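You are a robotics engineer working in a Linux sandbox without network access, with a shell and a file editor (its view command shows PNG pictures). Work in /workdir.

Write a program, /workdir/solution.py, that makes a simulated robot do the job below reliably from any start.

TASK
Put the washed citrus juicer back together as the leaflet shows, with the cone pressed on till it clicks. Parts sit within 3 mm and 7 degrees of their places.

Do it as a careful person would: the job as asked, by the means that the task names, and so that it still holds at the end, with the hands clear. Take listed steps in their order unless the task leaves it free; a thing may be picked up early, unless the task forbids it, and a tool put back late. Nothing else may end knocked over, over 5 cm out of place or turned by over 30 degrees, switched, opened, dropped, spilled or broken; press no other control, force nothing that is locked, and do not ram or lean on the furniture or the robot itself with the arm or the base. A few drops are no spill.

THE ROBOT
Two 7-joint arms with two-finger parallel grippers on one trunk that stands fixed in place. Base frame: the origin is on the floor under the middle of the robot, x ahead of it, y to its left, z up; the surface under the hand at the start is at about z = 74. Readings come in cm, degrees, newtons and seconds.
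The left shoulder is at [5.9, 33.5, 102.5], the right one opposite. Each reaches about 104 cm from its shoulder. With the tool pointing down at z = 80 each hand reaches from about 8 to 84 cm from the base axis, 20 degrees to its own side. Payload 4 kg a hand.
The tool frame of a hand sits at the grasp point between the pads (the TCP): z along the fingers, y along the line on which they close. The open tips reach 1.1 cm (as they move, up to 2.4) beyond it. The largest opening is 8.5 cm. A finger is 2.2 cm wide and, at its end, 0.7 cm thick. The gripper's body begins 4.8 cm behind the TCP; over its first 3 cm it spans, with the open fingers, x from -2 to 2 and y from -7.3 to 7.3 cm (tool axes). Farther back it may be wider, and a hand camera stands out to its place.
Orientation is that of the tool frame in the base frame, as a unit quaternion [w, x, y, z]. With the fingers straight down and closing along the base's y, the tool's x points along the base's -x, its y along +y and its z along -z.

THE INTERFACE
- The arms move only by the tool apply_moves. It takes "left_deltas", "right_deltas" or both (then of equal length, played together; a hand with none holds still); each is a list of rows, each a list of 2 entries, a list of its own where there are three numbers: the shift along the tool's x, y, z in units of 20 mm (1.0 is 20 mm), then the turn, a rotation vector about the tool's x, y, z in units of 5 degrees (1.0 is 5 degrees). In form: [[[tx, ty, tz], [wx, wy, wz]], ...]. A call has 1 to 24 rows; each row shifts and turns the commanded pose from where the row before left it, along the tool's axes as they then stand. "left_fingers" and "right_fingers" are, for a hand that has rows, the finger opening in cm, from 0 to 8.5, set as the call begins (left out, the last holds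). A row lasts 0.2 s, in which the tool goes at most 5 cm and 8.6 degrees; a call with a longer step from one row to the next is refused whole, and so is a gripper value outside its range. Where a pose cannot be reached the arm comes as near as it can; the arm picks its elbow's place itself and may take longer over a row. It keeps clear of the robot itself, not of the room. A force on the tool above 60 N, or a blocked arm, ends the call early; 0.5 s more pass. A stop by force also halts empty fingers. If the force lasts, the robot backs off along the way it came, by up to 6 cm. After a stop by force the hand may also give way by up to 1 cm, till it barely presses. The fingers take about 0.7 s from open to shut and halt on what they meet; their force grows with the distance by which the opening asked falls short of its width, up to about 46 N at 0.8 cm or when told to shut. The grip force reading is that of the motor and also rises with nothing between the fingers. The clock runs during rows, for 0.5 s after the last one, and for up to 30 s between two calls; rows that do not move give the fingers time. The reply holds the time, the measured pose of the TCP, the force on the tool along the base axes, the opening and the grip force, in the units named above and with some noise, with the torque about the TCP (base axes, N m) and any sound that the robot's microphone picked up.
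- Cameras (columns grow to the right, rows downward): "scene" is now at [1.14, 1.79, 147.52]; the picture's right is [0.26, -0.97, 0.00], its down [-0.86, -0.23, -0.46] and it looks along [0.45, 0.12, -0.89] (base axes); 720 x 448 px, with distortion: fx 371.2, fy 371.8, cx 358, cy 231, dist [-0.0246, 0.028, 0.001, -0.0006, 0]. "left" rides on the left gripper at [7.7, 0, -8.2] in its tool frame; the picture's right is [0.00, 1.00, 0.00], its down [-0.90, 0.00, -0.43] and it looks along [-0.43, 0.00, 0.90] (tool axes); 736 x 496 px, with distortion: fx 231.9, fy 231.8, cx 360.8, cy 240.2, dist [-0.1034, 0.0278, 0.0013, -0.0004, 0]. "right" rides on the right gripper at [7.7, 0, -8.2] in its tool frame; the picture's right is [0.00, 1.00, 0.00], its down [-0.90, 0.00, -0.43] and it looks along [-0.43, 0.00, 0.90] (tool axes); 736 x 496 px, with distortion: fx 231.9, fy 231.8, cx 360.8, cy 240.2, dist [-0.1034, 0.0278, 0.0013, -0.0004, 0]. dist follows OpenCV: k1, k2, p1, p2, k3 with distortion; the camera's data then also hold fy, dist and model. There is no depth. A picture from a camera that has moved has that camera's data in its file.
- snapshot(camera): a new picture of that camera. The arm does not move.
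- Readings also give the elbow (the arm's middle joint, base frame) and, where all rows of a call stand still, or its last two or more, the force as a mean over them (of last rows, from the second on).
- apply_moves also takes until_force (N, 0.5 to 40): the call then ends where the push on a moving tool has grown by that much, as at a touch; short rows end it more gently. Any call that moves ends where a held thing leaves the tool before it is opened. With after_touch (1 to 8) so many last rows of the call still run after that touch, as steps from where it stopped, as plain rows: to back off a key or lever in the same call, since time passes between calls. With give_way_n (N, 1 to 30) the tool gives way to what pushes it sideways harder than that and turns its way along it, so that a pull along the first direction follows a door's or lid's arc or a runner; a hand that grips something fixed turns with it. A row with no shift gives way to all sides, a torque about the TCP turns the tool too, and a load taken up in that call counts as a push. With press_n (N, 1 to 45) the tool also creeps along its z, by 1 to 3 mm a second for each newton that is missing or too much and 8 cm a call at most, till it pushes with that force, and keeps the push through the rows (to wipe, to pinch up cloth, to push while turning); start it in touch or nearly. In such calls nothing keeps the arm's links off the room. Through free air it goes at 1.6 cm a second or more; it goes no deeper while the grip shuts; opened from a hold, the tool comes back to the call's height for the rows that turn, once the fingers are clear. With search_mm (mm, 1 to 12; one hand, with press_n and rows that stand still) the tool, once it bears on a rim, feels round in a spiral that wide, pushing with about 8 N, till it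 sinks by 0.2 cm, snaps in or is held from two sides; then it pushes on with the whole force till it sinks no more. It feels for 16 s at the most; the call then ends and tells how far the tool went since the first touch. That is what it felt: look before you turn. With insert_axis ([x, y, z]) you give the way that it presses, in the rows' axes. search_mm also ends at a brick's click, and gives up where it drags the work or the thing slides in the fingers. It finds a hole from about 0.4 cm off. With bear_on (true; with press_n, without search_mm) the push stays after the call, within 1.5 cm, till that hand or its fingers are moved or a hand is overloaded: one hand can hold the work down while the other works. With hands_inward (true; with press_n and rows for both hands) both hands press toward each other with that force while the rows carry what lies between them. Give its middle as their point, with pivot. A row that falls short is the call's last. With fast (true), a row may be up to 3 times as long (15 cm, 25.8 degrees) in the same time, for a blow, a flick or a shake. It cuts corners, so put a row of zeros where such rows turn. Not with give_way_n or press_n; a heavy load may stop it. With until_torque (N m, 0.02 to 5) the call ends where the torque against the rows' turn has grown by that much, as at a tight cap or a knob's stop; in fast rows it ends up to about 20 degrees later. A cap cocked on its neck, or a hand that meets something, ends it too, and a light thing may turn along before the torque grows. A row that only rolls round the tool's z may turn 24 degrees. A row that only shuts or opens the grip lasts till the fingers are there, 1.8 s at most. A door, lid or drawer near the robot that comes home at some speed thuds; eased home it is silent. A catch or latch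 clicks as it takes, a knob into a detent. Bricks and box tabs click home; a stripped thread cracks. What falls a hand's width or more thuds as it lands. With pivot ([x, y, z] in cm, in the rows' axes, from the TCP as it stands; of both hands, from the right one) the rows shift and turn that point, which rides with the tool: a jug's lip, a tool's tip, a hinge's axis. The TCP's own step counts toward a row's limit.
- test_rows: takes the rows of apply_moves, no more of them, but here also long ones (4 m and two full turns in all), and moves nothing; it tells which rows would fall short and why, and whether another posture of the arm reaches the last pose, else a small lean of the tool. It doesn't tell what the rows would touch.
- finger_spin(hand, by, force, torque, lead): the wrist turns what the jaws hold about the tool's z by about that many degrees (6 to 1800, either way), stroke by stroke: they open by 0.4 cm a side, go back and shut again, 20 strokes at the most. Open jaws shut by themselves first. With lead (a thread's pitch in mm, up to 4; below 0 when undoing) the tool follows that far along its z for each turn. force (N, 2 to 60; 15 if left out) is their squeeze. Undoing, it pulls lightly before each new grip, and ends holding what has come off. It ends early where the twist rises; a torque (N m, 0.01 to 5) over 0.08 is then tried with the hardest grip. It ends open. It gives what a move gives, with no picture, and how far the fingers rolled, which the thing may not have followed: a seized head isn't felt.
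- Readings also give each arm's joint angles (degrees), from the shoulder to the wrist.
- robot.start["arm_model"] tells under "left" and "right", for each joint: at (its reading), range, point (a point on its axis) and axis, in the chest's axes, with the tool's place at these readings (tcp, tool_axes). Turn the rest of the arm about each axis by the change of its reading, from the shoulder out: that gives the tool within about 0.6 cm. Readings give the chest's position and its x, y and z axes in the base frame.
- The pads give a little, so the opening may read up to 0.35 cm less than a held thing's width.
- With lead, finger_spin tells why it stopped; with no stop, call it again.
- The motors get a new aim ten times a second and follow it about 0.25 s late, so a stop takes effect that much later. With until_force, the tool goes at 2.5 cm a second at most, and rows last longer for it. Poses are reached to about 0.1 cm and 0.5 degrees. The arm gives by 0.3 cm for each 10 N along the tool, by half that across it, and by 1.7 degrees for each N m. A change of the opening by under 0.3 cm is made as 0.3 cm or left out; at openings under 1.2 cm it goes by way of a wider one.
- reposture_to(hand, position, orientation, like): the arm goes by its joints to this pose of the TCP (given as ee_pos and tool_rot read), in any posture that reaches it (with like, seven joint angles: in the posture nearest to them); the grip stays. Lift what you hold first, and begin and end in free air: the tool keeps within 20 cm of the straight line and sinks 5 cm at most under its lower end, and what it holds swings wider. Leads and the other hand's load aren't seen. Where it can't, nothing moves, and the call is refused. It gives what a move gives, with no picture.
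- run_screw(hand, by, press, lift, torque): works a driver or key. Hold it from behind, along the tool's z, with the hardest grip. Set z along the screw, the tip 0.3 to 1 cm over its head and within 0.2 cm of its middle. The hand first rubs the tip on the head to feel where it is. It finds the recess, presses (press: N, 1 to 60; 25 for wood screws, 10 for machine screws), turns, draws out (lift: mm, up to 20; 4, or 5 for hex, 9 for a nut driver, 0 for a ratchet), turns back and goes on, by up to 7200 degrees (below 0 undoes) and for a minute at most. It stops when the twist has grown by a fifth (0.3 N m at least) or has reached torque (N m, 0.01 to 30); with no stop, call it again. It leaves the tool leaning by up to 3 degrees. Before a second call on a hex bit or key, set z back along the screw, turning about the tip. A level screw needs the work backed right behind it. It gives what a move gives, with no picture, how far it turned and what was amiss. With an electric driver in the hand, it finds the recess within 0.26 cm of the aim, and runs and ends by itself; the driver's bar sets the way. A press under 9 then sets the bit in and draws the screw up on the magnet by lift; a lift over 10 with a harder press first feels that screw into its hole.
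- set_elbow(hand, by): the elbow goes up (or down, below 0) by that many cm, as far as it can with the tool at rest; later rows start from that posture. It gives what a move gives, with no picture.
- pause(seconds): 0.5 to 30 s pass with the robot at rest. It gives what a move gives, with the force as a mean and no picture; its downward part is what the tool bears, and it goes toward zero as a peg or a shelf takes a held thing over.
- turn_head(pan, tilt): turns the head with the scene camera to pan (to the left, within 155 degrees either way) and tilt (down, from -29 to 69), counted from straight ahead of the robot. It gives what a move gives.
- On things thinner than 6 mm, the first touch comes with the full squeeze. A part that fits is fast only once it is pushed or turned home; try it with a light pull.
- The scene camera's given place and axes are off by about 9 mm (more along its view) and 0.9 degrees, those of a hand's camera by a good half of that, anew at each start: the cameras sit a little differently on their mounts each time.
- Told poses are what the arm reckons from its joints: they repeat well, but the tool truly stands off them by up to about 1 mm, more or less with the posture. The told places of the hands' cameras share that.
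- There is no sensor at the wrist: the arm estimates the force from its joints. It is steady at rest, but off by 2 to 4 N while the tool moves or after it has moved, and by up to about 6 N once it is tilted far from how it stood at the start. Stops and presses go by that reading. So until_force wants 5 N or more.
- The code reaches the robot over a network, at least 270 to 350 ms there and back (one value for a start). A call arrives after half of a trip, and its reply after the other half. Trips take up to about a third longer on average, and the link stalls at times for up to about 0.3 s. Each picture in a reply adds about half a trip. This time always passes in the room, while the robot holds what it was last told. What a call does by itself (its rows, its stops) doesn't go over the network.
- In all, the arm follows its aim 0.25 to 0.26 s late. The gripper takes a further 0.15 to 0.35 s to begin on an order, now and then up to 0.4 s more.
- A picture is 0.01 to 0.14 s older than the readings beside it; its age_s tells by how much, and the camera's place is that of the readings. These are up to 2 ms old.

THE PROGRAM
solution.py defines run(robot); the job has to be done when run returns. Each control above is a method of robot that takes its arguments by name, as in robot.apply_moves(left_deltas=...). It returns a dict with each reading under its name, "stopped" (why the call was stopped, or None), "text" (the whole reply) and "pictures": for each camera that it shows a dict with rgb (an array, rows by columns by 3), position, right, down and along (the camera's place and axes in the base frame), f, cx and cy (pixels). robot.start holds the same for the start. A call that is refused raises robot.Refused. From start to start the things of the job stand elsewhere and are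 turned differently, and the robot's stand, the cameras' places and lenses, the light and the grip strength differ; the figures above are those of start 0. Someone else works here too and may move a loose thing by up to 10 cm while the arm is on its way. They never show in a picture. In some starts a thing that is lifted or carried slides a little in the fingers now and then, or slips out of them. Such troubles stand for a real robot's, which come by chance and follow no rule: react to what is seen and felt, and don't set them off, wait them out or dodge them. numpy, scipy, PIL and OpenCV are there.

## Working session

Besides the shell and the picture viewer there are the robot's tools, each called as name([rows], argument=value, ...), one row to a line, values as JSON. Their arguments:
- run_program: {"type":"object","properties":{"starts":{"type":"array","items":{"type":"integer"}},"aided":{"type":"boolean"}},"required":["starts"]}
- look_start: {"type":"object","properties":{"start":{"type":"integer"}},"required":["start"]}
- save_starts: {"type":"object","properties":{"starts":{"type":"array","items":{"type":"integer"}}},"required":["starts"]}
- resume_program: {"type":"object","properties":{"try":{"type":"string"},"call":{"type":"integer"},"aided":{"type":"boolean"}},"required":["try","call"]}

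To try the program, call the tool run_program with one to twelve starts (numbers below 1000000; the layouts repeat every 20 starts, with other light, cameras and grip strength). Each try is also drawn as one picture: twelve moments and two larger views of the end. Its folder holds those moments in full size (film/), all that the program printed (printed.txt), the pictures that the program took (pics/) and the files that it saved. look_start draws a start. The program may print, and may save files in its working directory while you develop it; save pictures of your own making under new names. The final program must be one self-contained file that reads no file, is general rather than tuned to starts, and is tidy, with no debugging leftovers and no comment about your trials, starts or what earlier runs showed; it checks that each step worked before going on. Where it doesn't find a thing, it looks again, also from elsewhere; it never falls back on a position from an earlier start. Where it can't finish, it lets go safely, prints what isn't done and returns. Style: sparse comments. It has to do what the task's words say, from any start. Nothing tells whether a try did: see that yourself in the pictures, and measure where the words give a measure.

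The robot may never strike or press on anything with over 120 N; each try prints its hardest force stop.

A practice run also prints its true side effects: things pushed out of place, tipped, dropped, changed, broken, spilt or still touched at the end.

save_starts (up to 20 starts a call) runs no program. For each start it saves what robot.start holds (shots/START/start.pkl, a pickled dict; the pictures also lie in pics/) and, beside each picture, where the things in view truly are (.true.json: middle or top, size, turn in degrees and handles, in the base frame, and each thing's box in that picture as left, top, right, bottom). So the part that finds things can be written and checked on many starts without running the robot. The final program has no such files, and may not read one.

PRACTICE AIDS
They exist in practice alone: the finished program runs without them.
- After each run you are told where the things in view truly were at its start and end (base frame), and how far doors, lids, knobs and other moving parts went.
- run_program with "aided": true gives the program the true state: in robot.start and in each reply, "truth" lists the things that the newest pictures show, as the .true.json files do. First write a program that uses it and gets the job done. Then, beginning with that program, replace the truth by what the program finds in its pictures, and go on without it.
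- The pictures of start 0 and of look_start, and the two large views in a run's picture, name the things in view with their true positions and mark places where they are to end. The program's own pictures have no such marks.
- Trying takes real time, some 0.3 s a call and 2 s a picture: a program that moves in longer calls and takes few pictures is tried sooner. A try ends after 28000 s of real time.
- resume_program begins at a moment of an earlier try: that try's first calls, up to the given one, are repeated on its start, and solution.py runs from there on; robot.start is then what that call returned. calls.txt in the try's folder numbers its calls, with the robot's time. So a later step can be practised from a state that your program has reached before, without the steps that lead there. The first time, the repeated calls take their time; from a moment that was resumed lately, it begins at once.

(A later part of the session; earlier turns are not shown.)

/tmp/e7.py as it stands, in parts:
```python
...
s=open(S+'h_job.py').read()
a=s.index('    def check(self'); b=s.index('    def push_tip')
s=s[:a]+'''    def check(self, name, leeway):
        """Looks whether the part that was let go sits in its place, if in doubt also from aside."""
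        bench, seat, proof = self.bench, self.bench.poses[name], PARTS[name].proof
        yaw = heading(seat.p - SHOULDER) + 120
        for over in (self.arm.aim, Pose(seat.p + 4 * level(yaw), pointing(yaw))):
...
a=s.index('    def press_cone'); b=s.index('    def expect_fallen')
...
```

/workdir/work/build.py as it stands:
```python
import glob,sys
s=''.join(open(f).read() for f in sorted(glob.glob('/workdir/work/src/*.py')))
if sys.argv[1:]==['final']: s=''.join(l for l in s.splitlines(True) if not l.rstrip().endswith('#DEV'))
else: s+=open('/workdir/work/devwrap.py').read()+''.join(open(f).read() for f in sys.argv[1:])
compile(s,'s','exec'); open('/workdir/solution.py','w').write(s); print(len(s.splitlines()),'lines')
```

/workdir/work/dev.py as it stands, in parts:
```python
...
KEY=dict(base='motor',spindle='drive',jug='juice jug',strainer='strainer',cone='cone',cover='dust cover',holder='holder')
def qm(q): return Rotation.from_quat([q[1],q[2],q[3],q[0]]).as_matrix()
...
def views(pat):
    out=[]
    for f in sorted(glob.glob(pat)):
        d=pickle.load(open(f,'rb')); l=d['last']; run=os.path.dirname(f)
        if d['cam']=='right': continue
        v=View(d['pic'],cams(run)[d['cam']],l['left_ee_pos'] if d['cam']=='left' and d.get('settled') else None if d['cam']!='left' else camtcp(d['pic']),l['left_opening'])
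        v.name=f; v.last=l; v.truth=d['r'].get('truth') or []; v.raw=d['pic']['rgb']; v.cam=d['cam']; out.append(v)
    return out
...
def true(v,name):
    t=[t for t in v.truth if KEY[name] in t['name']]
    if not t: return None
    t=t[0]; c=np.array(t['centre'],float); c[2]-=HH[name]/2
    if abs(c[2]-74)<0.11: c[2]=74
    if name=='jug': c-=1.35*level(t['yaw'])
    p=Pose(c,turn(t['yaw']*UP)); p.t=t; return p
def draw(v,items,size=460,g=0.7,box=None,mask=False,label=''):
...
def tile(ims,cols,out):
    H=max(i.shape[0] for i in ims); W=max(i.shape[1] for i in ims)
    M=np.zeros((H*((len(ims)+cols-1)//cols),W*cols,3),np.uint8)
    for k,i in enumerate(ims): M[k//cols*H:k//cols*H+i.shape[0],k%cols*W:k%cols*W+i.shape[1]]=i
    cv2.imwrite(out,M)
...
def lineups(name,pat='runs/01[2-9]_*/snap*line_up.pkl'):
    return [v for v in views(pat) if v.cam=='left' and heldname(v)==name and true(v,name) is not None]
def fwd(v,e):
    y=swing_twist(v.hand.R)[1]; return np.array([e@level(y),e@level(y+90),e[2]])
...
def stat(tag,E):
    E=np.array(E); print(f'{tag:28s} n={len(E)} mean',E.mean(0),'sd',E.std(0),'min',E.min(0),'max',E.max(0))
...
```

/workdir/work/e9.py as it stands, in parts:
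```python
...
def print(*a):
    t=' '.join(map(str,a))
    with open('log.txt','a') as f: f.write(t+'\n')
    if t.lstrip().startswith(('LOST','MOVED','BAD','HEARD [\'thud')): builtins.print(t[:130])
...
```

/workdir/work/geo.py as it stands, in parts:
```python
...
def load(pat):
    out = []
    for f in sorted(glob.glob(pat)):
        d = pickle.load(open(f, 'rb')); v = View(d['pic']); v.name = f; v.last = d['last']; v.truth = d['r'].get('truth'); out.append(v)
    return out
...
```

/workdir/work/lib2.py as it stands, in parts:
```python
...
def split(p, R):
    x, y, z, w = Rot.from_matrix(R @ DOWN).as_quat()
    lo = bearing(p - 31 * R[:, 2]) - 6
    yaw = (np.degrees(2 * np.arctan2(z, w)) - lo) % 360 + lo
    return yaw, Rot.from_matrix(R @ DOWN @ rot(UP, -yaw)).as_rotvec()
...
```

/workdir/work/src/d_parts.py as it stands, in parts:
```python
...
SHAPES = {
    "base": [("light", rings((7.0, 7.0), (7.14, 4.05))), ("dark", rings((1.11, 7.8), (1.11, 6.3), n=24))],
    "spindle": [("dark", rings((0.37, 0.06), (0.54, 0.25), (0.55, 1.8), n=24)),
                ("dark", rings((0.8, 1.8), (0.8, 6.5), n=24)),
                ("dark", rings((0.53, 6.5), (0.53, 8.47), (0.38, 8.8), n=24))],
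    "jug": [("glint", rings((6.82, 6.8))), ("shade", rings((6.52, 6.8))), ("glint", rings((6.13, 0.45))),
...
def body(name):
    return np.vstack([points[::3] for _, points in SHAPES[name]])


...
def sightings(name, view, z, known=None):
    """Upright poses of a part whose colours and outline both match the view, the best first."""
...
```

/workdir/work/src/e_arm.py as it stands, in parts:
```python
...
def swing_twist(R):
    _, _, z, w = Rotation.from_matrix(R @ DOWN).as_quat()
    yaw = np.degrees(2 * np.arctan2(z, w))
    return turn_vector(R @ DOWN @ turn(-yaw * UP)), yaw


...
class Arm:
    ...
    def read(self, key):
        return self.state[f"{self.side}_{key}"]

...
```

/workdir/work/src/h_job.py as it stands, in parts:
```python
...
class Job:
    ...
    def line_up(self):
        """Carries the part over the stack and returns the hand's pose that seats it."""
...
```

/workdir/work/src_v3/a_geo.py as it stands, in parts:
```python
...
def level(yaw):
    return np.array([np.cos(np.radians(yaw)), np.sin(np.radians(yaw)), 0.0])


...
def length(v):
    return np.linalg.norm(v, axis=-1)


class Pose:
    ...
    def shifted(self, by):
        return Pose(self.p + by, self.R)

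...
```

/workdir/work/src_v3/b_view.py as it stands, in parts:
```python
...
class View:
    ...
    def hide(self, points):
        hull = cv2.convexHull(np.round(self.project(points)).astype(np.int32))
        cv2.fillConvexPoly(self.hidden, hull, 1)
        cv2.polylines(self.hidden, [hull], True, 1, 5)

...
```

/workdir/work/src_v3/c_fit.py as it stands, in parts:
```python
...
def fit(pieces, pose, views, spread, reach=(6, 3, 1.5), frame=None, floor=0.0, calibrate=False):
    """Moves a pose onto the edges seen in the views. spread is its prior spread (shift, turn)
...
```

run_program(starts=[86,80,81,82,83,85,90], aided=true)

```text
start 86: the program ran to its end; ended at 260 s after 139 calls; force stops 0; side effects: none; picture: runs/032_start86/film.png
truly, at the start (base frame, cm): juicer motor base middle [49.3, 11.4, 77.9], turned -180.0 degrees; drive spindle middle [28.4, 17.5, 78.8], turned -76.0 degrees; juice jug middle [28.3, -17.7, 77.4], turned -87.0 degrees; pulp strainer middle [44.1, 32.3, 75.5], turned 160.0 degrees; dust cover middle [47.1, -12.6, 77.8], turned 26.0 degrees; reamer cone middle [26.8, 32.7, 76.6], turned 57.0 degrees; leaflet middle [71.6, -2.7, 87.3], turned -89.0 degrees; spindle holder middle [28.4, 17.5, 75.0], turned -76.0 degrees; ice pack middle [34.5, -46.5, 75.1], turned -90.0 degrees; long divider middle [51.4, -55.0, 77.4], turned -90.0 degrees; short divider middle [47.3, -55.0, 77.4], turned -90.0 degrees
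truly, at the end (base frame, cm): juicer motor base middle [49.3, 11.4, 77.9], turned -180.0 degrees; drive spindle middle [49.3, 11.4, 84.6], turned -116.0 degrees; juice jug middle [49.3, 10.1, 83.6], turned -90.0 degrees; pulp strainer middle [49.3, 11.4, 87.5], turned 161.0 degrees; dust cover middle [49.3, 11.5, 91.2], turned 30.0 degrees; reamer cone middle [49.3, 11.4, 89.3], turned 57.0 degrees; ice pack middle [34.5, -46.5, 75.1], turned -90.0 degrees; dressing pot middle [35.5, -56.0, 76.0], turned -90.0 degrees; short divider middle [47.3, -55.0, 77.4], turned -90.0 degrees; long divider middle [51.4, -55.0, 77.4], turned -90.0 degrees; spindle holder middle [28.4, 17.5, 75.0], turned -76.0 degrees; peg rack middle [49.5, -55.0, 75.5], turned -90.0 degrees; lunch box middle [44.5, -75.5, 77.0], turned -90.0 degrees

start 80: the program ran to its end; ended at 235 s after 107 calls; force stops 0; side effects: none; picture: runs/032_start80/film.png
truly, at the start (base frame, cm): juicer motor base middle [46.3, 17.5, 77.9], turned -95.0 degrees; drive spindle middle [30.4, 25.8, 78.8], turned -85.0 degrees; juice jug middle [38.9, -18.1, 77.4], turned -88.0 degrees; pulp strainer middle [43.0, 37.1, 75.5], turned 1.0 degrees; dust cover middle [54.5, -0.4, 77.8], turned 89.0 degrees; reamer cone middle [45.4, 51.1, 76.6], turned 75.0 degrees; spindle holder middle [30.4, 25.8, 75.0], turned -85.0 degrees; ice pack middle [39.5, -36.5, 75.1], turned -90.0 degrees; leaflet middle [79.0, 18.2, 87.3], turned -90.0 degrees; short divider middle [52.3, -45.0, 77.4], turned -90.0 degrees; dressing pot middle [40.5, -46.0, 76.0], turned -90.0 degrees; long divider middle [56.4, -45.0, 77.4], turned -90.0 degrees; peg rack middle [54.5, -45.0, 75.5], turned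 -90.0 degrees
truly, at the end (base frame, cm): juicer motor base middle [46.3, 17.5, 77.9], turned -95.0 degrees; drive spindle middle [46.3, 17.5, 84.6], turned -89.0 degrees; juice jug middle [45.4, -19.6, 77.4], turned -88.0 degrees; pulp strainer middle [43.0, 37.1, 75.5], turned 1.0 degrees; dust cover middle [54.5, -0.4, 77.8], turned 89.0 degrees; reamer cone middle [45.4, 51.1, 76.6], turned 75.0 degrees; dressing pot middle [40.5, -46.0, 76.0], turned -90.0 degrees; spindle holder middle [30.4, 25.8, 75.0], turned -85.0 degrees; short divider middle [52.3, -45.0, 77.4], turned -90.0 degrees; ice pack middle [39.5, -36.5, 75.1], turned -90.0 degrees; long divider middle [56.4, -45.0, 77.4], turned -90.0 degrees; peg rack middle [54.5, -45.0, 75.5], turned -90.0 degrees; lunch box middle [49.5, -65.5, 77.0], turned -90.0 degrees
AGAIN jug
SABOTAGE jug
HUNT base
SEARCH base
Stopped: the juicer was not found again.
Not in place: jug, strainer, cone, cover.
The cone is not pressed home.

start 81: the program ran to its end; ended at 381 s after 196 calls; force stops 0; side effects: none; picture: runs/032_start81/film.png
truly, at the start (base frame, cm): juicer motor base middle [46.7, 21.8, 77.9], turned 7.0 degrees; drive spindle middle [28.4, 36.6, 78.8], turned -87.0 degrees; juice jug middle [30.4, -15.1, 77.4], turned -100.0 degrees; pulp strainer middle [47.2, 42.1, 75.5], turned 51.0 degrees; dust cover middle [47.5, -1.4, 77.8], turned 0.0 degrees; reamer cone middle [31.1, 49.1, 76.6], turned -153.0 degrees; spindle holder middle [28.4, 36.6, 75.0], turned -87.0 degrees; ice pack middle [34.5, -36.5, 75.1], turned -90.0 degrees; leaflet middle [73.0, 12.5, 87.3], turned -87.0 degrees; short divider middle [47.3, -45.0, 77.4], turned -90.0 degrees
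truly, at the end (base frame, cm): juicer motor base middle [46.7, 21.8, 77.9], turned 7.0 degrees; drive spindle middle [46.7, 21.8, 84.6], turned -113.0 degrees; juice jug middle [46.7, 20.5, 83.6], turned -90.0 degrees; pulp strainer middle [46.6, 21.8, 87.5], turned 55.0 degrees; dust cover middle [46.6, 21.8, 91.2], turned 0.0 degrees; reamer cone middle [46.7, 21.8, 89.3], turned -153.0 degrees; dressing pot middle [35.5, -46.0, 76.0], turned -90.0 degrees; short divider middle [47.3, -45.0, 77.4], turned -90.0 degrees; long divider middle [51.4, -45.0, 77.4], turned -90.0 degrees; ice pack middle [34.5, -36.5, 75.1], turned -90.0 degrees; spindle holder middle [28.4, 36.6, 75.0], turned -87.0 degrees; peg rack middle [49.5, -45.0, 75.5], turned -90.0 degrees; lunch box middle [44.5, -65.5, 77.0], turned -90.0 degrees
SABOTAGE spindle
FEEL spindle 1.09 nd): it sank and bears again, or is held from two sides; the comm
SABOTAGE strainer
MISSED strainer the strainer did not go down to its seat
MISSED strainer the strainer did not go down to its seat
REGRIP strainer
AGAIN cone

start 82: the program ran to its end; ended at 493 s after 235 calls; force stops 0; side effects: none; picture: runs/032_start82/film.png
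truly, at the start (base frame, cm): juicer motor base middle [51.0, 19.6, 77.9], turned -79.0 degrees; drive spindle middle [26.2, 29.0, 78.8], turned -117.0 degrees; juice jug middle [32.8, -10.7, 77.4], turned 168.0 degrees; pulp strainer middle [57.9, 40.4, 75.5], turned 3.0 degrees; dust cover middle [52.6, -7.0, 77.8], turned -180.0 degrees; reamer cone middle [34.1, 43.1, 76.6], turned -108.0 degrees; leaflet middle [72.6, 8.2, 87.3], turned -90.0 degrees; spindle holder middle [26.2, 29.0, 75.0], turned -117.0 degrees; ice pack middle [34.5, -36.5, 75.1], turned -90.0 degrees
truly, at the end (base frame, cm): juicer motor base middle [51.0, 19.1, 77.9], turned -79.0 degrees; drive spindle middle [51.0, 19.1, 84.6], turned -139.0 degrees; juice jug middle [50.9, 17.8, 83.6], turned -91.0 degrees; pulp strainer middle [50.9, 19.1, 87.5], turned 13.0 degrees; dust cover middle [51.0, 19.1, 91.2], turned -180.0 degrees; reamer cone middle [51.0, 19.1, 89.3], turned -109.0 degrees; dressing pot middle [35.5, -46.0, 76.0], turned -90.0 degrees; short divider middle [47.3, -45.0, 77.4], turned -90.0 degrees; long divider middle [51.4, -45.0, 77.4], turned -90.0 degrees; ice pack middle [34.5, -36.5, 75.1], turned -90.0 degrees; spindle holder middle [26.2, 29.0, 75.0], turned -117.0 degrees; peg rack middle [49.5, -45.0, 75.5], turned -90.0 degrees; lunch box middle [44.5, -65.5, 77.0], turned -90.0 degrees
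SABOTAGE spindle
FEEL spindle -0.35 nd): it sank and bears again, or is held from two sides; the comm
MISSED spindle the spindle did not go down to its seat
FEEL spindle 0.90 
MISSED spindle the spindle did not go down to its seat
REGRIP spindle
SEARCH jug
SABOTAGE cone
FEEL cone 1.82 
MISSED cone the cone did not go down to its seat
FEEL cone 1.82 
MISSED cone the cone did not go down to its seat
REGRIP cone

start 83: the program ran to its end; ended at 429 s after 213 calls; force stops 0; side effects: none; picture: runs/032_start83/film.png
truly, at the start (base frame, cm): juicer motor base middle [55.2, 9.0, 77.9], turned 106.0 degrees; drive spindle middle [37.7, 22.7, 78.8], turned -101.0 degrees; juice jug middle [36.5, 5.9, 77.4], turned 91.0 degrees; pulp strainer middle [56.6, 34.3, 75.5], turned -62.0 degrees; dust cover middle [51.6, -14.8, 77.8], turned 72.0 degrees; reamer cone middle [38.7, 36.5, 76.6], turned 93.0 degrees; spindle holder middle [37.7, 22.7, 75.0], turned -101.0 degrees; leaflet middle [81.1, 4.6, 87.3], turned -95.0 degrees
truly, at the end (base frame, cm): juicer motor base middle [55.3, 9.0, 77.9], turned 106.0 degrees; juice jug middle [55.3, 7.7, 83.6], turned -90.0 degrees; pulp strainer middle [55.2, 9.0, 87.5], turned -62.0 degrees; dust cover middle [55.2, 9.1, 91.2], turned 87.0 degrees; reamer cone middle [55.3, 9.0, 89.3], turned 92.0 degrees; ice pack middle [39.5, -46.5, 75.1], turned -90.0 degrees; spindle holder middle [37.6, 22.7, 75.0], turned -101.0 degrees; dressing pot middle [40.5, -56.0, 76.0], turned -90.0 degrees; short divider middle [52.3, -55.0, 77.4], turned -90.0 degrees; long divider middle [56.4, -55.0, 77.4], turned -90.0 degrees; peg rack middle [54.5, -55.0, 75.5], turned -90.0 degrees
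SABOTAGE jug
MISSED jug the jug did not meet the stack where it should
FEEL jug 1.30 nd): it sank and bears again, or is held from two sides; the comm
MISSED jug the jug did not go down to its seat
REGRIP jug
DROPPED jug [36.65 4.67 81.89] 
SABOTAGE cover
DROPPED cover [51.78 -14.69 93.09] snap
DROPPED cover [51.99 -14.27 102.09] snapthud
DROPPED cover [51.84 -14.42 92.33] snapthud

start 85: the program ran to its end; ended at 410 s after 198 calls; force stops 0; side effects: none; picture: runs/032_start85/film.png
truly, at the start (base frame, cm): juicer motor base middle [44.6, 8.4, 77.9], turned 151.0 degrees; drive spindle middle [42.0, 23.9, 78.8], turned -126.0 degrees; juice jug middle [36.5, -12.5, 77.4], turned 3.0 degrees; pulp strainer middle [56.5, 30.3, 75.5], turned -103.0 degrees; dust cover middle [58.4, -12.3, 77.8], turned -89.0 degrees; reamer cone middle [29.6, 31.8, 76.6], turned -80.0 degrees; spindle holder middle [42.0, 23.9, 75.0], turned -126.0 degrees; ice pack middle [39.5, -46.5, 75.1], turned -90.0 degrees; leaflet middle [77.5, 13.9, 87.3], turned -90.0 degrees; short divider middle [52.3, -55.0, 77.4], turned -90.0 degrees; long divider middle [56.4, -55.0, 77.4], turned -90.0 degrees; peg rack middle [54.5, -55.0, 75.5], turned -90.0 degrees; dressing pot middle [40.5, -56.0, 76.0], turned -90.0 degrees
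truly, at the end (base frame, cm): juicer motor base middle [44.6, 8.4, 77.9], turned 151.0 degrees; juice jug middle [44.7, 7.0, 83.6], turned -90.0 degrees; pulp strainer middle [44.6, 8.3, 87.5], turned -101.0 degrees; dust cover middle [44.7, 8.2, 91.2], turned -89.0 degrees; reamer cone middle [44.6, 8.4, 89.3], turned -81.0 degrees; ice pack middle [39.5, -46.5, 75.1], turned -90.0 degrees; spindle holder middle [41.8, 24.0, 75.0], turned -126.0 degrees; dressing pot middle [40.5, -56.0, 76.0], turned -90.0 degrees; short divider middle [52.3, -55.0, 77.4], turned -90.0 degrees; long divider middle [56.4, -55.0, 77.4], turned -90.0 degrees; peg rack middle [54.5, -55.0, 75.5], turned -90.0 degrees
SABOTAGE spindle
FEEL spindle 1.63 
AGAIN strainer
SABOTAGE cone
FEEL cone 1.82 
MISSED cone the cone did not go down to its seat
FEEL cone 1.80 
MISSED cone the cone did not go down to its seat
REGRIP cone

start 90: the program ran to its end; ended at 487 s after 229 calls; force stops 0; side effects: none; picture: runs/032_start90/film.png
truly, at the start (base frame, cm): juicer motor base middle [52.0, 20.0, 77.9], turned -113.0 degrees; drive spindle middle [37.0, 24.3, 78.8], turned -58.0 degrees; juice jug middle [36.8, -2.6, 77.4], turned -111.0 degrees; pulp strainer middle [54.5, 39.3, 75.5], turned 173.0 degrees; dust cover middle [57.9, -10.1, 77.8], turned -90.0 degrees; reamer cone middle [31.7, 34.8, 76.6], turned 51.0 degrees; spindle holder middle [37.0, 24.3, 75.0], turned -58.0 degrees; ice pack middle [39.5, -41.5, 75.1], turned -90.0 degrees; short divider middle [52.3, -50.0, 77.4], turned -90.0 degrees; long divider middle [56.4, -50.0, 77.4], turned -90.0 degrees; leaflet middle [79.0, 13.3, 87.3], turned -98.0 degrees; peg rack middle [54.5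, -50.0, 75.5], turned -90.0 degrees; dressing pot middle [40.5, -51.0, 76.0], turned -90.0 degrees
truly, at the end (base frame, cm): juicer motor base middle [51.9, 20.1, 77.9], turned -112.0 degrees; drive spindle middle [51.9, 20.0, 84.6], turned -52.0 degrees; juice jug middle [51.9, 18.7, 83.6], turned -89.0 degrees; pulp strainer middle [51.7, 20.1, 87.5], turned -171.0 degrees; dust cover middle [51.6, 20.0, 91.2], turned -66.0 degrees; reamer cone middle [51.9, 20.0, 89.3], turned 51.0 degrees; dressing pot middle [40.5, -51.0, 76.0], turned -90.0 degrees; spindle holder middle [37.0, 24.3, 75.0], turned -58.0 degrees; ice pack middle [39.5, -41.5, 75.1], turned -90.0 degrees; short divider middle [52.3, -50.0, 77.4], turned -90.0 degrees; long divider middle [56.4, -50.0, 77.4], turned -90.0 degrees; peg rack middle [54.5, -50.0, 75.5], turned -90.0 degrees; lunch box middle [49.5, -70.5, 77.0], turned -90.0 degrees
AGAIN jug
SABOTAGE jug
FEEL jug 1.51 nd): it sank and bears again, or is held from two sides; the comm
MISSED jug the jug did not go down to its seat
FEEL jug 1.47 nd): it sank and bears again, or is held from two sides; the comm
MISSED jug the jug did not go down to its seat
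REGRIP jug
SABOTAGE cover
FEEL cover 1.24 
MISSED cover the cover did not go down to its seat
FEEL cover 1.42 
MISSED cover the cover did not go down to its seat
REGRIP cover
```

```bash
cd /workdir; python work/build.py final; python work/res.py '032*'; grep -n "" runs/032_start80/log.txt | sed -n '28,90p' | cut -c1-230; echo; grep -A40 "check cone" runs/032_start83/log.txt | cut -c1-200 | grep -v "press\|plan"
```

```text
1213 lines
032_start80 spi 0.00 hex+6 | jug 7.63 dz12.9 t5 | str 19.88 dz-12.0 | con 33.61 dz-12.7 | cov 19.69 dz-13.4 NOSNAP
032_start81 spi 0.00 hex+0 | jug 0.05 | str 0.10 | con 0.00 | cov 0.10 snap
032_start82 spi 0.00 hex+0 | jug 0.09 | str 0.10 | con 0.00 | cov 0.00 snap
032_start83 spi 0.00 hex+0 | jug 0.05 | str 0.10 | con 0.00 | cov 0.14 snap
032_start85 spi 0.00 hex+0 | jug 0.11 | str 0.10 | con 0.00 | cov 0.22 snap
032_start86 spi 0.00 hex+4 | jug 0.05 | str 0.00 | con 0.00 | cov 0.10 snap
032_start90 spi 0.10 hex+0 | jug 0.06 | str 0.20 | con 0.10 | cov 0.32 snap
28:  9  55.2    held spindle 0.76 e[0.21 0.02 0.05]t0.4/0 0.79 e[0.18 0.01 0.05]t0.5/0 prior e[0.30 0.03 -0.01]t0.2/0
29:  9  55.2    stack base 0.87 e[0.13 0.05 -0.02]t0.0/0 shift [0.07 0.00 -0.02]
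30:  9  63.1    sink True 1.25 [0.03 0.06] [0.40 1.80 2.40]
31:  9  64.7    twist -24.00 0.79 184.89 stopped in row 4 (left hand): the torque
32:  9  66.1    twist 5.00 0.16 189.67 None
33: 10  70.9    on stack spindle 0.77 e[0.03 0.05 0.00]t0.0/0
34: 10  70.9    loose spindle 0.78 e[0.15 0.07 0.09]t0.4/0
35: 10  70.9 check spindle
36: 10  70.9    plan jug 0.14 [-57.05 59.42 52.92 218.06] lean 0.00
37: 11  74.5    spot jug 0.93 e[-0.06 0.03 0.00]t0.0/0
38: 11  74.5    spot cover 0.77 e[0.09 0.13 0.05]t0.0/0
39: 11  74.5    plan jug 0.14 [-56.78 60.58 54.02 228.55] lean 0.00
40: 12  82.1    track jug 0.10 e[-6.41 1.45 0.06]t0.4/0
41: 12  82.1 AGAIN jug
42: 12  82.1    plan jug 0.12 [-56.78 60.58 54.02 228.55] lean 0.00
43: 13  85.9    spot jug 0.89 e[0.06 0.07 0.00]t0.0/0
44: 13  85.9    spot cover 0.75 e[0.11 0.14 0.05]t0.0/0
45: 13  85.9    plan jug 1.37 [-53.56 54.38 26.58 187.95] lean 20.00
46: 14  94.8    track jug 0.89 e[0.04 0.05 0.02]t0.6/0
47: 15  99.9    track jug 0.81 e[0.05 0.04 0.04]t0.3/0
48: 15 102.1    shut jug 3.07
49: 15 102.1 SABOTAGE jug
50: 16 109.4    stack base 0.00 e[0.03 0.05 0.00]t0.0/0 shift [0.00 0.00 0.00]
51: 16 109.4 HUNT base
52: 21 133.5    stack base 0.00 e[0.06 -0.04 0.00]t0.0/0 shift [0.00 0.00 0.00]
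53: 21 133.5 SEARCH base
54: 23 140.6    held jug 0.22 e[0.58 -0.62 0.21]t0.8/1 0.35 e[0.26 -0.36 -0.13]t5.3/1 prior e[0.56 -0.62 0.33]t0.2/1
55: 23 140.6    stack base 0.00 e[-0.92 0.94 0.00]t0.0/0 shift [0.00 0.00 0.00]
56: 28 165.4    stack base 0.00 e[0.05 0.09 0.00]t0.0/0 shift [0.00 0.00 0.00]
57: 33 189.1    stack base 0.00 e[0.03 0.02 0.00]t0.0/0 shift [0.00 0.00 0.00]
58: 38 213.0    stack base 0.00 e[-0.11 0.22 0.00]t0.0/0 shift [0.00 0.00 0.00]
59: 38 234.4 end cpu 17.15 calls 107.00

 33 295.7 check cone
 33 309.9    heard snap
 34 314.7    spot cover 0.78 e[-0.00 0.04 0.05]t0.0/0
 35 321.1    track cover 0.88 e[0.06 -0.01 0.14]t0.6/0
 36 326.3    track cover 0.70 e[0.14 -0.03 0.11]t0.6/0
 36 328.5    shut cover 2.37
 36 328.5 SABOTAGE cover
 36 330.7 DROPPED cover [51.78 -14.69 93.09] snap
 37 336.7    spot cover 0.59 e[0.11 0.04 0.05]t0.0/0
 38 343.2    track cover 0.85 e[0.08 -0.02 0.14]t0.7/0
 39 348.4    track cover 0.69 e[0.11 -0.05 0.11]t0.7/0
 39 350.7    shut cover 2.39
 39 353.7    heard thud
 39 353.7 DROPPED cover [51.99 -14.27 102.09] snapthud
 40 358.3    spot cover 0.81 e[0.11 0.12 0.05]t0.0/0
 41 364.6    track cover 0.86 e[0.08 0.02 0.15]t0.6/0
 42 369.8    track cover 0.72 e[0.15 -0.01 0.12]t0.7/0
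 42 372.3    shut cover 2.37
 42 374.4 DROPPED cover [51.84 -14.42 92.33] snapthud
 43 380.7    spot cover 0.75 e[0.06 0.10 0.05]t0.0/0
 44 388.8    track cover 0.88 e[0.05 0.06 0.16]t0.9/0
 45 394.0    track cover 0.82 e[0.06 0.03 0.16]t0.7/0
 45 396.5    shut cover 2.37
 46 403.1    held cover 0.31 e[-0.06 0.12 0.60]t0.7/1 0.65 e[0.05 0.04 0.02]t0.9/1 prior e[0.02 0.05 0.81]t0.2/1
 46 403.1    stack strainer 0.98 e[-0.06 0.02 0.01]t0.0/0 shift [-0.01 -0.01 0.01]
 46 420.9    sink True 0.09 [0.05 -0.09] [0.60 -1.60 1.30]
 47 425.0    on stack cover 0.83 e[-0.04 0.01 0.05]t0.0/0
 47 425.0    loose cover 0.63 e[0.03 -0.12 0.12]t2.3/0
```

```bash
cd /workdir; grep -A70 "check jug" runs/032_start90/log.txt | cut -c1-220 | grep -v "press\|plan\|spot"; grep -B3 -A12 "REGRIP cover" runs/032_start90/log.txt | cut -c1-200 | tail -5; tail -12 runs/032_start90/log.txt | cut -c1-200
```

```text
 26 219.8 check jug
 28 232.4    track strainer 0.91 e[-0.11 0.02 -0.03]t0.5/0
 29 237.8    track strainer 0.96 e[-0.10 0.05 -0.04]t0.4/0
 29 240.0    shut strainer 0.45
 30 245.2    held strainer 0.84 e[0.02 0.06 -0.04]t0.4/1 0.84 e[0.02 0.06 -0.04]t0.4/1 prior e[0.12 -0.02 0.00]t0.2/1
 30 245.2    stack base 0.63 e[-0.02 0.05 -0.04]t0.0/0 shift [0.00 -0.01 -0.04]
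 30 260.9    sink True -0.05 [0.04 0.00] [0.20 0.20 0.30]
 31 262.0    held strainer 0.74 e[-0.10 0.06 0.03]t0.3/0 0.75 e[-0.10 0.06 0.03]t0.3/0 prior e[-0.09 0.06 -0.04]t0.3/0
 32 266.9    on stack strainer 0.77 e[-0.06 0.08 0.00]t0.0/0
 32 266.9    loose strainer 0.80 e[-0.05 0.08 -0.01]t0.7/0
 32 266.9    on stack spindle 0.54 e[-0.01 0.08 0.00]t0.0/0
 32 266.9    off strainer [0.05 -0.00]
 32 266.9 check strainer
 34 279.1    track cone 0.90 e[-0.06 0.00 -0.00]t0.0/0
 35 284.3    track cone 0.73 e[-0.07 -0.02 0.05]t0.2/0
 35 287.1    shut cone 5.60
 36 292.8    held cone 0.75 e[0.03 0.00 0.10]t0.4/1 0.76 e[0.03 -0.00 0.10]t1.9/1 prior e[-0.01 0.04 0.01]t0.2/1
 36 292.8    stack strainer 0.58 e[-0.04 0.01 0.02]t0.0/0 shift [0.02 -0.07 0.02]
 36 302.1    sink True 0.08 [0.06 -0.02] [-0.80 -0.40 1.20]
 37 306.6    on stack cone 0.82 e[0.06 -0.04 -0.00]t0.0/0
 37 306.6    loose cone 0.81 e[0.05 -0.05 0.00]t0.6/0
 37 306.6 check cone
 37 322.4    heard snap
 39 333.9    track cover 0.93 e[0.00 0.06 0.06]t0.6/0
 40 339.1    track cover 0.71 e[0.02 0.04 0.07]t0.6/0
 40 341.3    shut cover 2.41
 40 341.3 SABOTAGE cover
 41 348.5    stack strainer 0.98 e[-0.09 0.07 0.00]t0.0/0 shift [-0.00 0.11 0.00]
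 41 361.5    sink True 1.70 [0.16 -0.05] [-0.70 -1.60 0.50]
 42 380.7 FEEL cover 1.24 
 43 381.8 MISSED cover the cover did not go down to its seat
 44 385.9    stack strainer 0.97 e[-0.05 0.10 0.00]t0.0/0 shift [-0.26 0.23 0.00]
 44 398.9    sink True 1.58 [0.01 -0.05] [0.20 -1.30 0.50]
 45 418.0 FEEL cover 1.42 
 46 419.1 MISSED cover the cover did not go down to its seat
 46 419.1 REGRIP cover
 48 447.1    track cover 0.88 e[0.05 0.05 0.09]t0.6/0
 49 452.3    track cover 0.76 e[0.08 0.06 0.05]t0.7/0
 49 455.0    shut cover 2.35
 50 462.1    held cover 0.70 e[0.02 0.04 -0.05]t0.2/1 0.71 e[0.02 0.05 -0.12]t0.9/1 prior e[-0.01 0.06 0.02]t0.4/1
 50 462.1    stack strainer 0.97 e[-0.05 0.08 0.00]t0.0/0 shift [-0.10 -0.22 0.00]
 50 478.6    sink True 0.01 [0.02 -0.05] [0.20 -0.70 0.10]
 51 483.1    on stack cover 0.86 e[0.01 0.06 0.05]t0.0/0
 51 483.1    loose cover 0.74 e[0.03 0.12 -0.00]t1.2/0
 51 483.1    on stack cone 0.41 e[0.02 0.09 0.10]t0.0/0
 51 483.1    off cover [-0.31 -0.03]
 51 483.1 check cover
 51 486.9 end cpu 16.85 calls 229.00
 50 462.1    stack strainer 0.97 e[-0.05 0.08 0.00]t0.0/0 shift [-0.10 -0.22 0.00]
 50 478.6    sink True 0.01 [0.02 -0.05] [0.20 -0.70 0.10]
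 51 483.1    on stack cover 0.86 e[0.01 0.06 0.05]t0.0/0
 51 483.1    loose cover 0.74 e[0.03 0.12 -0.00]t1.2/0
 51 483.1    on stack cone 0.41 e[0.02 0.09 0.10]t0.0/0
 48 447.1    track cover 0.88 e[0.05 0.05 0.09]t0.6/0
 49 452.3    track cover 0.76 e[0.08 0.06 0.05]t0.7/0
 49 455.0    shut cover 2.35
 50 462.1    held cover 0.70 e[0.02 0.04 -0.05]t0.2/1 0.71 e[0.02 0.05 -0.12]t0.9/1 prior e[-0.01 0.06 0.02]t0.4/1
 50 462.1    stack strainer 0.97 e[-0.05 0.08 0.00]t0.0/0 shift [-0.10 -0.22 0.00]
 50 478.6    sink True 0.01 [0.02 -0.05] [0.20 -0.70 0.10]
 51 483.1    on stack cover 0.86 e[0.01 0.06 0.05]t0.0/0
 51 483.1    loose cover 0.74 e[0.03 0.12 -0.00]t1.2/0
 51 483.1    on stack cone 0.41 e[0.02 0.09 0.10]t0.0/0
 51 483.1    off cover [-0.31 -0.03]
 51 483.1 check cover
 51 486.9 end cpu 16.85 calls 229.00
```

```bash
cd /workdir; cat > work/t39.py <<'EOF'
exec(open('/workdir/work/dev.py').read())
ims=[]
for k in ('16_line_up','21_line_up'):
    v=views(f'runs/032_start80/snap_{k}.pkl')[0]
    j=true(v,'jug'); v.hide(j(body('jug')))
    print(v.hand.p,180-v.hand.tilt,swing_twist(v.hand.R),j.p,true(v,'base').p)
    ims.append(draw(v,[(SHAPES['base'][:1],true(v,'base'))],size=560,box=(368,248,248),mask=True))
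tile(ims,2,'work/a.png')
rows=[]
for run in sorted(glob.glob('runs/02[1-9]_*')+glob.glob('runs/03*_*')):
    fs=sorted(glob.glob(run+'/snap*'),key=lambda s:int(s.split('snap_')[1][:2]))
    S=[pickle.load(open(f,'rb')) for f in fs]
    def tr(d,n):
        t=[t for t in d['r'].get('truth') or [] if KEY[n] in t['name']]; return np.array(t[0]['centre']) if t else None
    for i,(f,d) in enumerate(zip(fs,S[:-1])):
        if 'seated' in f and abs(d['last']['left_opening']-.4)<.15 and 'check' in fs[i+1]:
            R=qm(d['last']['left_tool_rot']); b=tr(d,'base'); s=tr(d,'strainer'); s2=tr(S[i+1],'strainer'); b2=tr(S[i+1],'base'); j=tr(S[i+1],'jug')
            if any(x is None for x in (b,s,s2,b2)): continue
            e=[tr(S[-1],n) for n in ('base','strainer','cover')]
            if any(x is None for x in e): continue
            rows.append(np.r_[((s-b)@R)[:2],((s2-b2)@R)[:2],((e[1]-e[0])@R)[:2],((e[2]-e[1])@R)[:2],length((e[1]-e[0])[:2]),length((e[2]-e[0])[:2])])
            print(run[5:].ljust(12),rows[-1])
rows=np.array([r for r in rows if r[-1]<1]); print(rows.mean(0)); print(rows.std(0))
EOF
python work/t39.py
```

```text
[40.99 23.85 95.67] 20.512165244330845 (array([-15.17, -13.8 ,  -0.  ]), np.float64(130.75615983148435)) [41.28 23.55 90.1 ] [46.3 17.5 74. ]
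[41.08 23.75 98.11] 20.303101906509454 (array([-15.16, -13.51,  -0.  ]), np.float64(130.50196575370853)) [41.3  23.45 92.5 ] [46.3 17.5 74. ]
026_start45  [0.13 0.12 0.13 0.12 0.05 0.23 0.01 0.05 0.1  0.1 ]
026_start50  [ 0.39 -0.36  0.36 -0.25  0.4  -0.45  0.14 -0.1   0.2   0.2 ]
026_start57  [ 0.04  0.11  0.04  0.11  0.04  0.11 -0.01  0.01  0.1   0.1 ]
030_start66  [0.08 0.23 0.08 0.23 0.08 0.23 0.02 0.01 0.2  0.2 ]
030_start70  [-0.01 -0.01 -0.01 -0.01  0.09 -0.11 -0.01 -0.01  0.14  0.14]
030_start72  [ 0.15  0.    0.15  0.    0.15  0.    0.12 -0.1   0.1   0.22]
030_start73  [ 0.19  0.11  0.21  0.02  0.09  0.1  -0.1   0.01  0.1   0.  ]
030_start74  [-0.03  0.03 -0.03  0.03 -0.03  0.03  0.05 -0.06  0.    0.1 ]
030_start75  [ 0.02  0.16  0.02  0.16  0.06 -0.03 -0.02  0.02  0.14  0.14]
030_start76  [0.2  0.13 0.2  0.13 0.1  0.11 0.   0.04 0.1  0.1 ]
030_start77  [ 0.01  0.08  0.01  0.08 -0.02 -0.02 -0.03 -0.06  0.1   0.2 ]
030_start78  [ 0.14  0.01  0.14  0.01  0.14  0.01  0.02 -0.09  0.1   0.14]
030_start79  [ 0.12 -0.04  0.12 -0.04  0.1   0.06  0.06 -0.07  0.    0.1 ]
031_start80  [0.04 0.07 0.04 0.07 0.04 0.07 0.02 0.03 0.   0.  ]
031_start81  [ 0.03  0.09  0.03  0.09 -0.06  0.13  0.   -0.11  0.22  0.2 ]
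031_start82  [ 0.02 -0.06  0.02 -0.06  0.12 -0.07 -0.01 -0.12  0.1   0.14]
031_start83  [ 0.02 -0.03 -0.09 -0.11  0.02 -0.03 -0.09  0.01  0.    0.1 ]
031_start84  [ 0.07  0.13  0.07  0.13 -0.03  0.15  0.03  0.05  0.1   0.1 ]
031_start85  [-0.03  0.07 -0.03  0.07 -0.25  0.04 -0.02 -0.01  0.2   0.2 ]
031_start87  [-0.04  0.16 -0.04  0.16 -0.14  0.16 -0.11 -0.08  0.14  0.2 ]
031_start88  [ 0.06  0.02  0.06  0.02 -0.04  0.04 -0.11  0.03  0.    0.1 ]
031_start89  [-0.2   0.1  -0.2   0.1  -0.11  0.04 -0.01 -0.12  0.    0.14]
031_start90  [-0.07  0.11 -0.07  0.11  0.03  0.13 -0.09  0.03  0.    0.1 ]
031_start91  [ 0.1   0.24  0.1   0.24 -0.1  -0.01 -0.02 -0.07  0.14  0.22]
032_start81  [-0.06  0.05 -0.06  0.05 -0.08  0.15 -0.02  0.02  0.1   0.1 ]
032_start82  [ 0.15  0.11  0.03  0.02  0.05  0.12 -0.01 -0.09  0.1   0.  ]
032_start83  [ 0.01  0.06  0.01  0.06  0.13  0.12 -0.06  0.04  0.1   0.14]
032_start85  [ 0.07  0.11  0.07  0.11  0.2   0.05  0.17 -0.05  0.1   0.22]
032_start86  [ 0.01  0.05  0.01  0.05 -0.09  0.07 -0.05 -0.07  0.    0.1 ]
032_start90  [ 0.04 -0.07  0.04 -0.07 -0.01  0.23  0.09  0.13  0.2   0.32]
[ 0.06  0.06  0.05  0.05  0.03  0.06 -0.   -0.02  0.1   0.14]
[0.1  0.11 0.1  0.1  0.12 0.13 0.07 0.06 0.07 0.07]
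```

View /workdir/work/a.png

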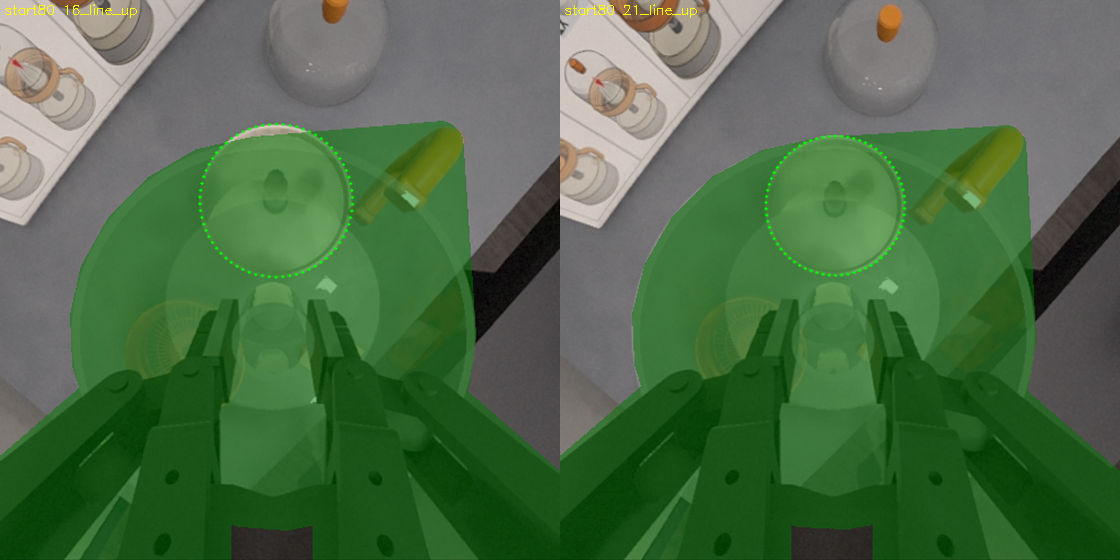

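```bash
cd /workdir; grep -h "plan \(cover\|jug\|cone\)" runs/02[1-9]*/log.txt runs/03*/log.txt | awk '{print $4, int($NF+.5)}' | sort | uniq -c | tr '\n' ';'; echo
cat > work/t40.py <<'EOF'
exec(open('/workdir/work/dev.py').read())
rng=np.random.default_rng(0)
for name,guide in (('jug','base'),('cover','strainer')):
    V=[v for v in lineups(name,'runs/0[123][0-9]_*/snap*line_up.pkl') if v.name[5:8]>='016' and true(v,guide) is not None]
    R={}
    for v in V:
        j=true(v,name); g=true(v,guide); h0=v.hidden.copy(); start=g.shifted(np.r_[rng.normal(size=2)*.15,0])
        for mode in ('all','opaque'):
            v.hidden[:]=h0
            if mode=='all': v.hide(j(body(name)))
            else: v.hide(j(np.vstack([p for c,p in SHAPES[name] if c=='red'])))
            p,(s,)=fit(SHAPES[guide][:1],start,[v],[0.4,0.4,0.03,0,0,0],(10,6,3,1.5))
            wrong=max(fit(SHAPES[guide][:1],g.shifted(d*level(a)),[v],[0.4,0.4,0.03,0,0,0],(10,6,3,1.5))[1][0] for a in range(0,360,45) for d in (4,7,10))
            seen=sightings(guide,v,g.p[2])
            R.setdefault(mode,[]).append(np.r_[fwd(v,p.p-g.p)[:2],s,wrong,bool(seen) and length(seen[0][1].p-g.p)<1,180-v.hand.tilt])
    for mode,E in R.items():
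        stat(name+' '+mode,E); print('    leaning',[list(np.round(e,2)) for e in np.array(E).tolist() if e[-1]>8][:0], np.array([e for e in E if e[-1]>8])[:12].round(2).tolist())
EOF
python work/t40.py
```

```text
     12 cone 0;     18 cone 10;     64 cone 20;     65 cover 0;     33 cover 10;      1 cover 11;      2 cover 2;      3 cover 20;     93 jug 0;     13 jug 10;      5 jug 20;
jug all                      n=81 mean [ 0.02 -0.01  0.95  0.17  0.81  3.91] sd [0.08 0.07 0.21 0.05 0.39 6.99] min [-0.15 -0.27  0.    0.07  0.    0.04] max [ 0.38  0.14  1.    0.36  1.   25.86]
    leaning [] [[0.08, -0.09, 1.0, 0.21, 0.0, 10.15], [0.15, 0.05, 1.0, 0.12, 0.0, 9.69], [0.16, 0.05, 1.0, 0.16, 0.0, 9.22], [0.04, 0.11, 1.0, 0.19, 1.0, 9.86], [0.06, 0.09, 1.0, 0.22, 1.0, 9.97], [-0.02, 0.05, 1.0, 0.23, 1.0, 10.02], [-0.08, -0.02, 1.0, 0.12, 0.0, 10.08], [-0.09, 0.02, 1.0, 0.12, 0.0, 10.05], [-0.05, 0.0, 1.0, 0.15, 0.0, 10.16], [-0.06, 0.1, 1.0, 0.19, 1.0, 9.96], [0.03, 0.08, 1.0, 0.15, 1.0, 20.25], [-0.03, 0.12, 1.0, 0.26, 1.0, 10.35]]
jug opaque                   n=81 mean [ 0.02 -0.01  0.99  0.17  0.85  3.91] sd [0.07 0.06 0.02 0.04 0.36 6.99] min [-0.15 -0.14  0.93  0.09  0.    0.04] max [ 0.16  0.12  1.    0.26  1.   25.86]
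    leaning [] [[0.06, -0.09, 0.97, 0.24, 0.0, 10.15], [0.15, 0.04, 1.0, 0.21, 0.0, 9.69], [0.16, 0.05, 0.99, 0.14, 0.0, 9.22], [0.04, 0.11, 1.0, 0.16, 1.0, 9.86], [0.06, 0.09, 0.97, 0.22, 1.0, 9.97], [-0.02, 0.05, 0.93, 0.21, 1.0, 10.02], [-0.05, -0.02, 0.98, 0.16, 0.0, 10.08], [-0.06, 0.02, 0.98, 0.19, 1.0, 10.05], [-0.03, 0.0, 0.93, 0.16, 1.0, 10.16], [-0.07, 0.1, 0.96, 0.12, 1.0, 9.96], [0.03, 0.08, 1.0, 0.14, 1.0, 20.25], [-0.03, 0.12, 0.98, 0.17, 1.0, 10.35]]
cover all                    n=68 mean [ 0.04 -0.01  0.98  0.19  0.87  4.35] sd [0.05 0.06 0.01 0.04 0.34 4.55] min [-0.05 -0.16  0.95  0.12  0.    0.13] max [ 0.17  0.19  1.    0.29  1.   18.54]
    leaning [] [[0.13, -0.07, 0.97, 0.15, 1.0, 8.88], [0.02, 0.01, 0.98, 0.13, 0.0, 9.0], [0.02, -0.06, 0.97, 0.23, 1.0, 9.22], [-0.05, -0.09, 0.98, 0.17, 1.0, 9.92], [-0.01, 0.01, 0.98, 0.18, 1.0, 9.71], [-0.05, 0.0, 0.98, 0.13, 1.0, 9.46], [-0.01, -0.09, 0.97, 0.14, 1.0, 9.52], [-0.0, -0.09, 0.97, 0.16, 1.0, 9.11], [0.0, 0.02, 0.97, 0.27, 0.0, 8.95], [0.11, -0.02, 0.97, 0.23, 1.0, 9.67], [0.0, 0.11, 0.98, 0.2, 1.0, 9.38], [0.03, -0.0, 0.97, 0.12, 1.0, 9.2]]
cover opaque                 n=68 mean [ 0.05 -0.01  0.98  0.16  0.03  4.35] sd [0.05 0.06 0.01 0.04 0.17 4.55] min [-0.05 -0.16  0.94  0.09  0.    0.13] max [ 0.17  0.19  1.    0.28  1.   18.54]
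    leaning [] [[0.15, -0.07, 0.98, 0.15, 0.0, 8.88], [0.04, 0.01, 0.98, 0.14, 0.0, 9.0], [0.04, -0.06, 0.97, 0.18, 0.0, 9.22], [-0.04, -0.09, 0.99, 0.17, 0.0, 9.92], [0.01, 0.01, 0.99, 0.13, 0.0, 9.71], [-0.05, 0.01, 0.98, 0.15, 0.0, 9.46], [0.01, -0.09, 0.98, 0.1, 0.0, 9.52], [0.01, -0.09, 0.97, 0.12, 0.0, 9.11], [0.01, 0.02, 0.97, 0.11, 0.0, 8.95], [0.11, -0.02, 0.98, 0.14, 0.0, 9.67], [0.02, 0.11, 0.98, 0.15, 0.0, 9.38], [0.04, -0.0, 0.95, 0.14, 0.0, 9.2]]
```

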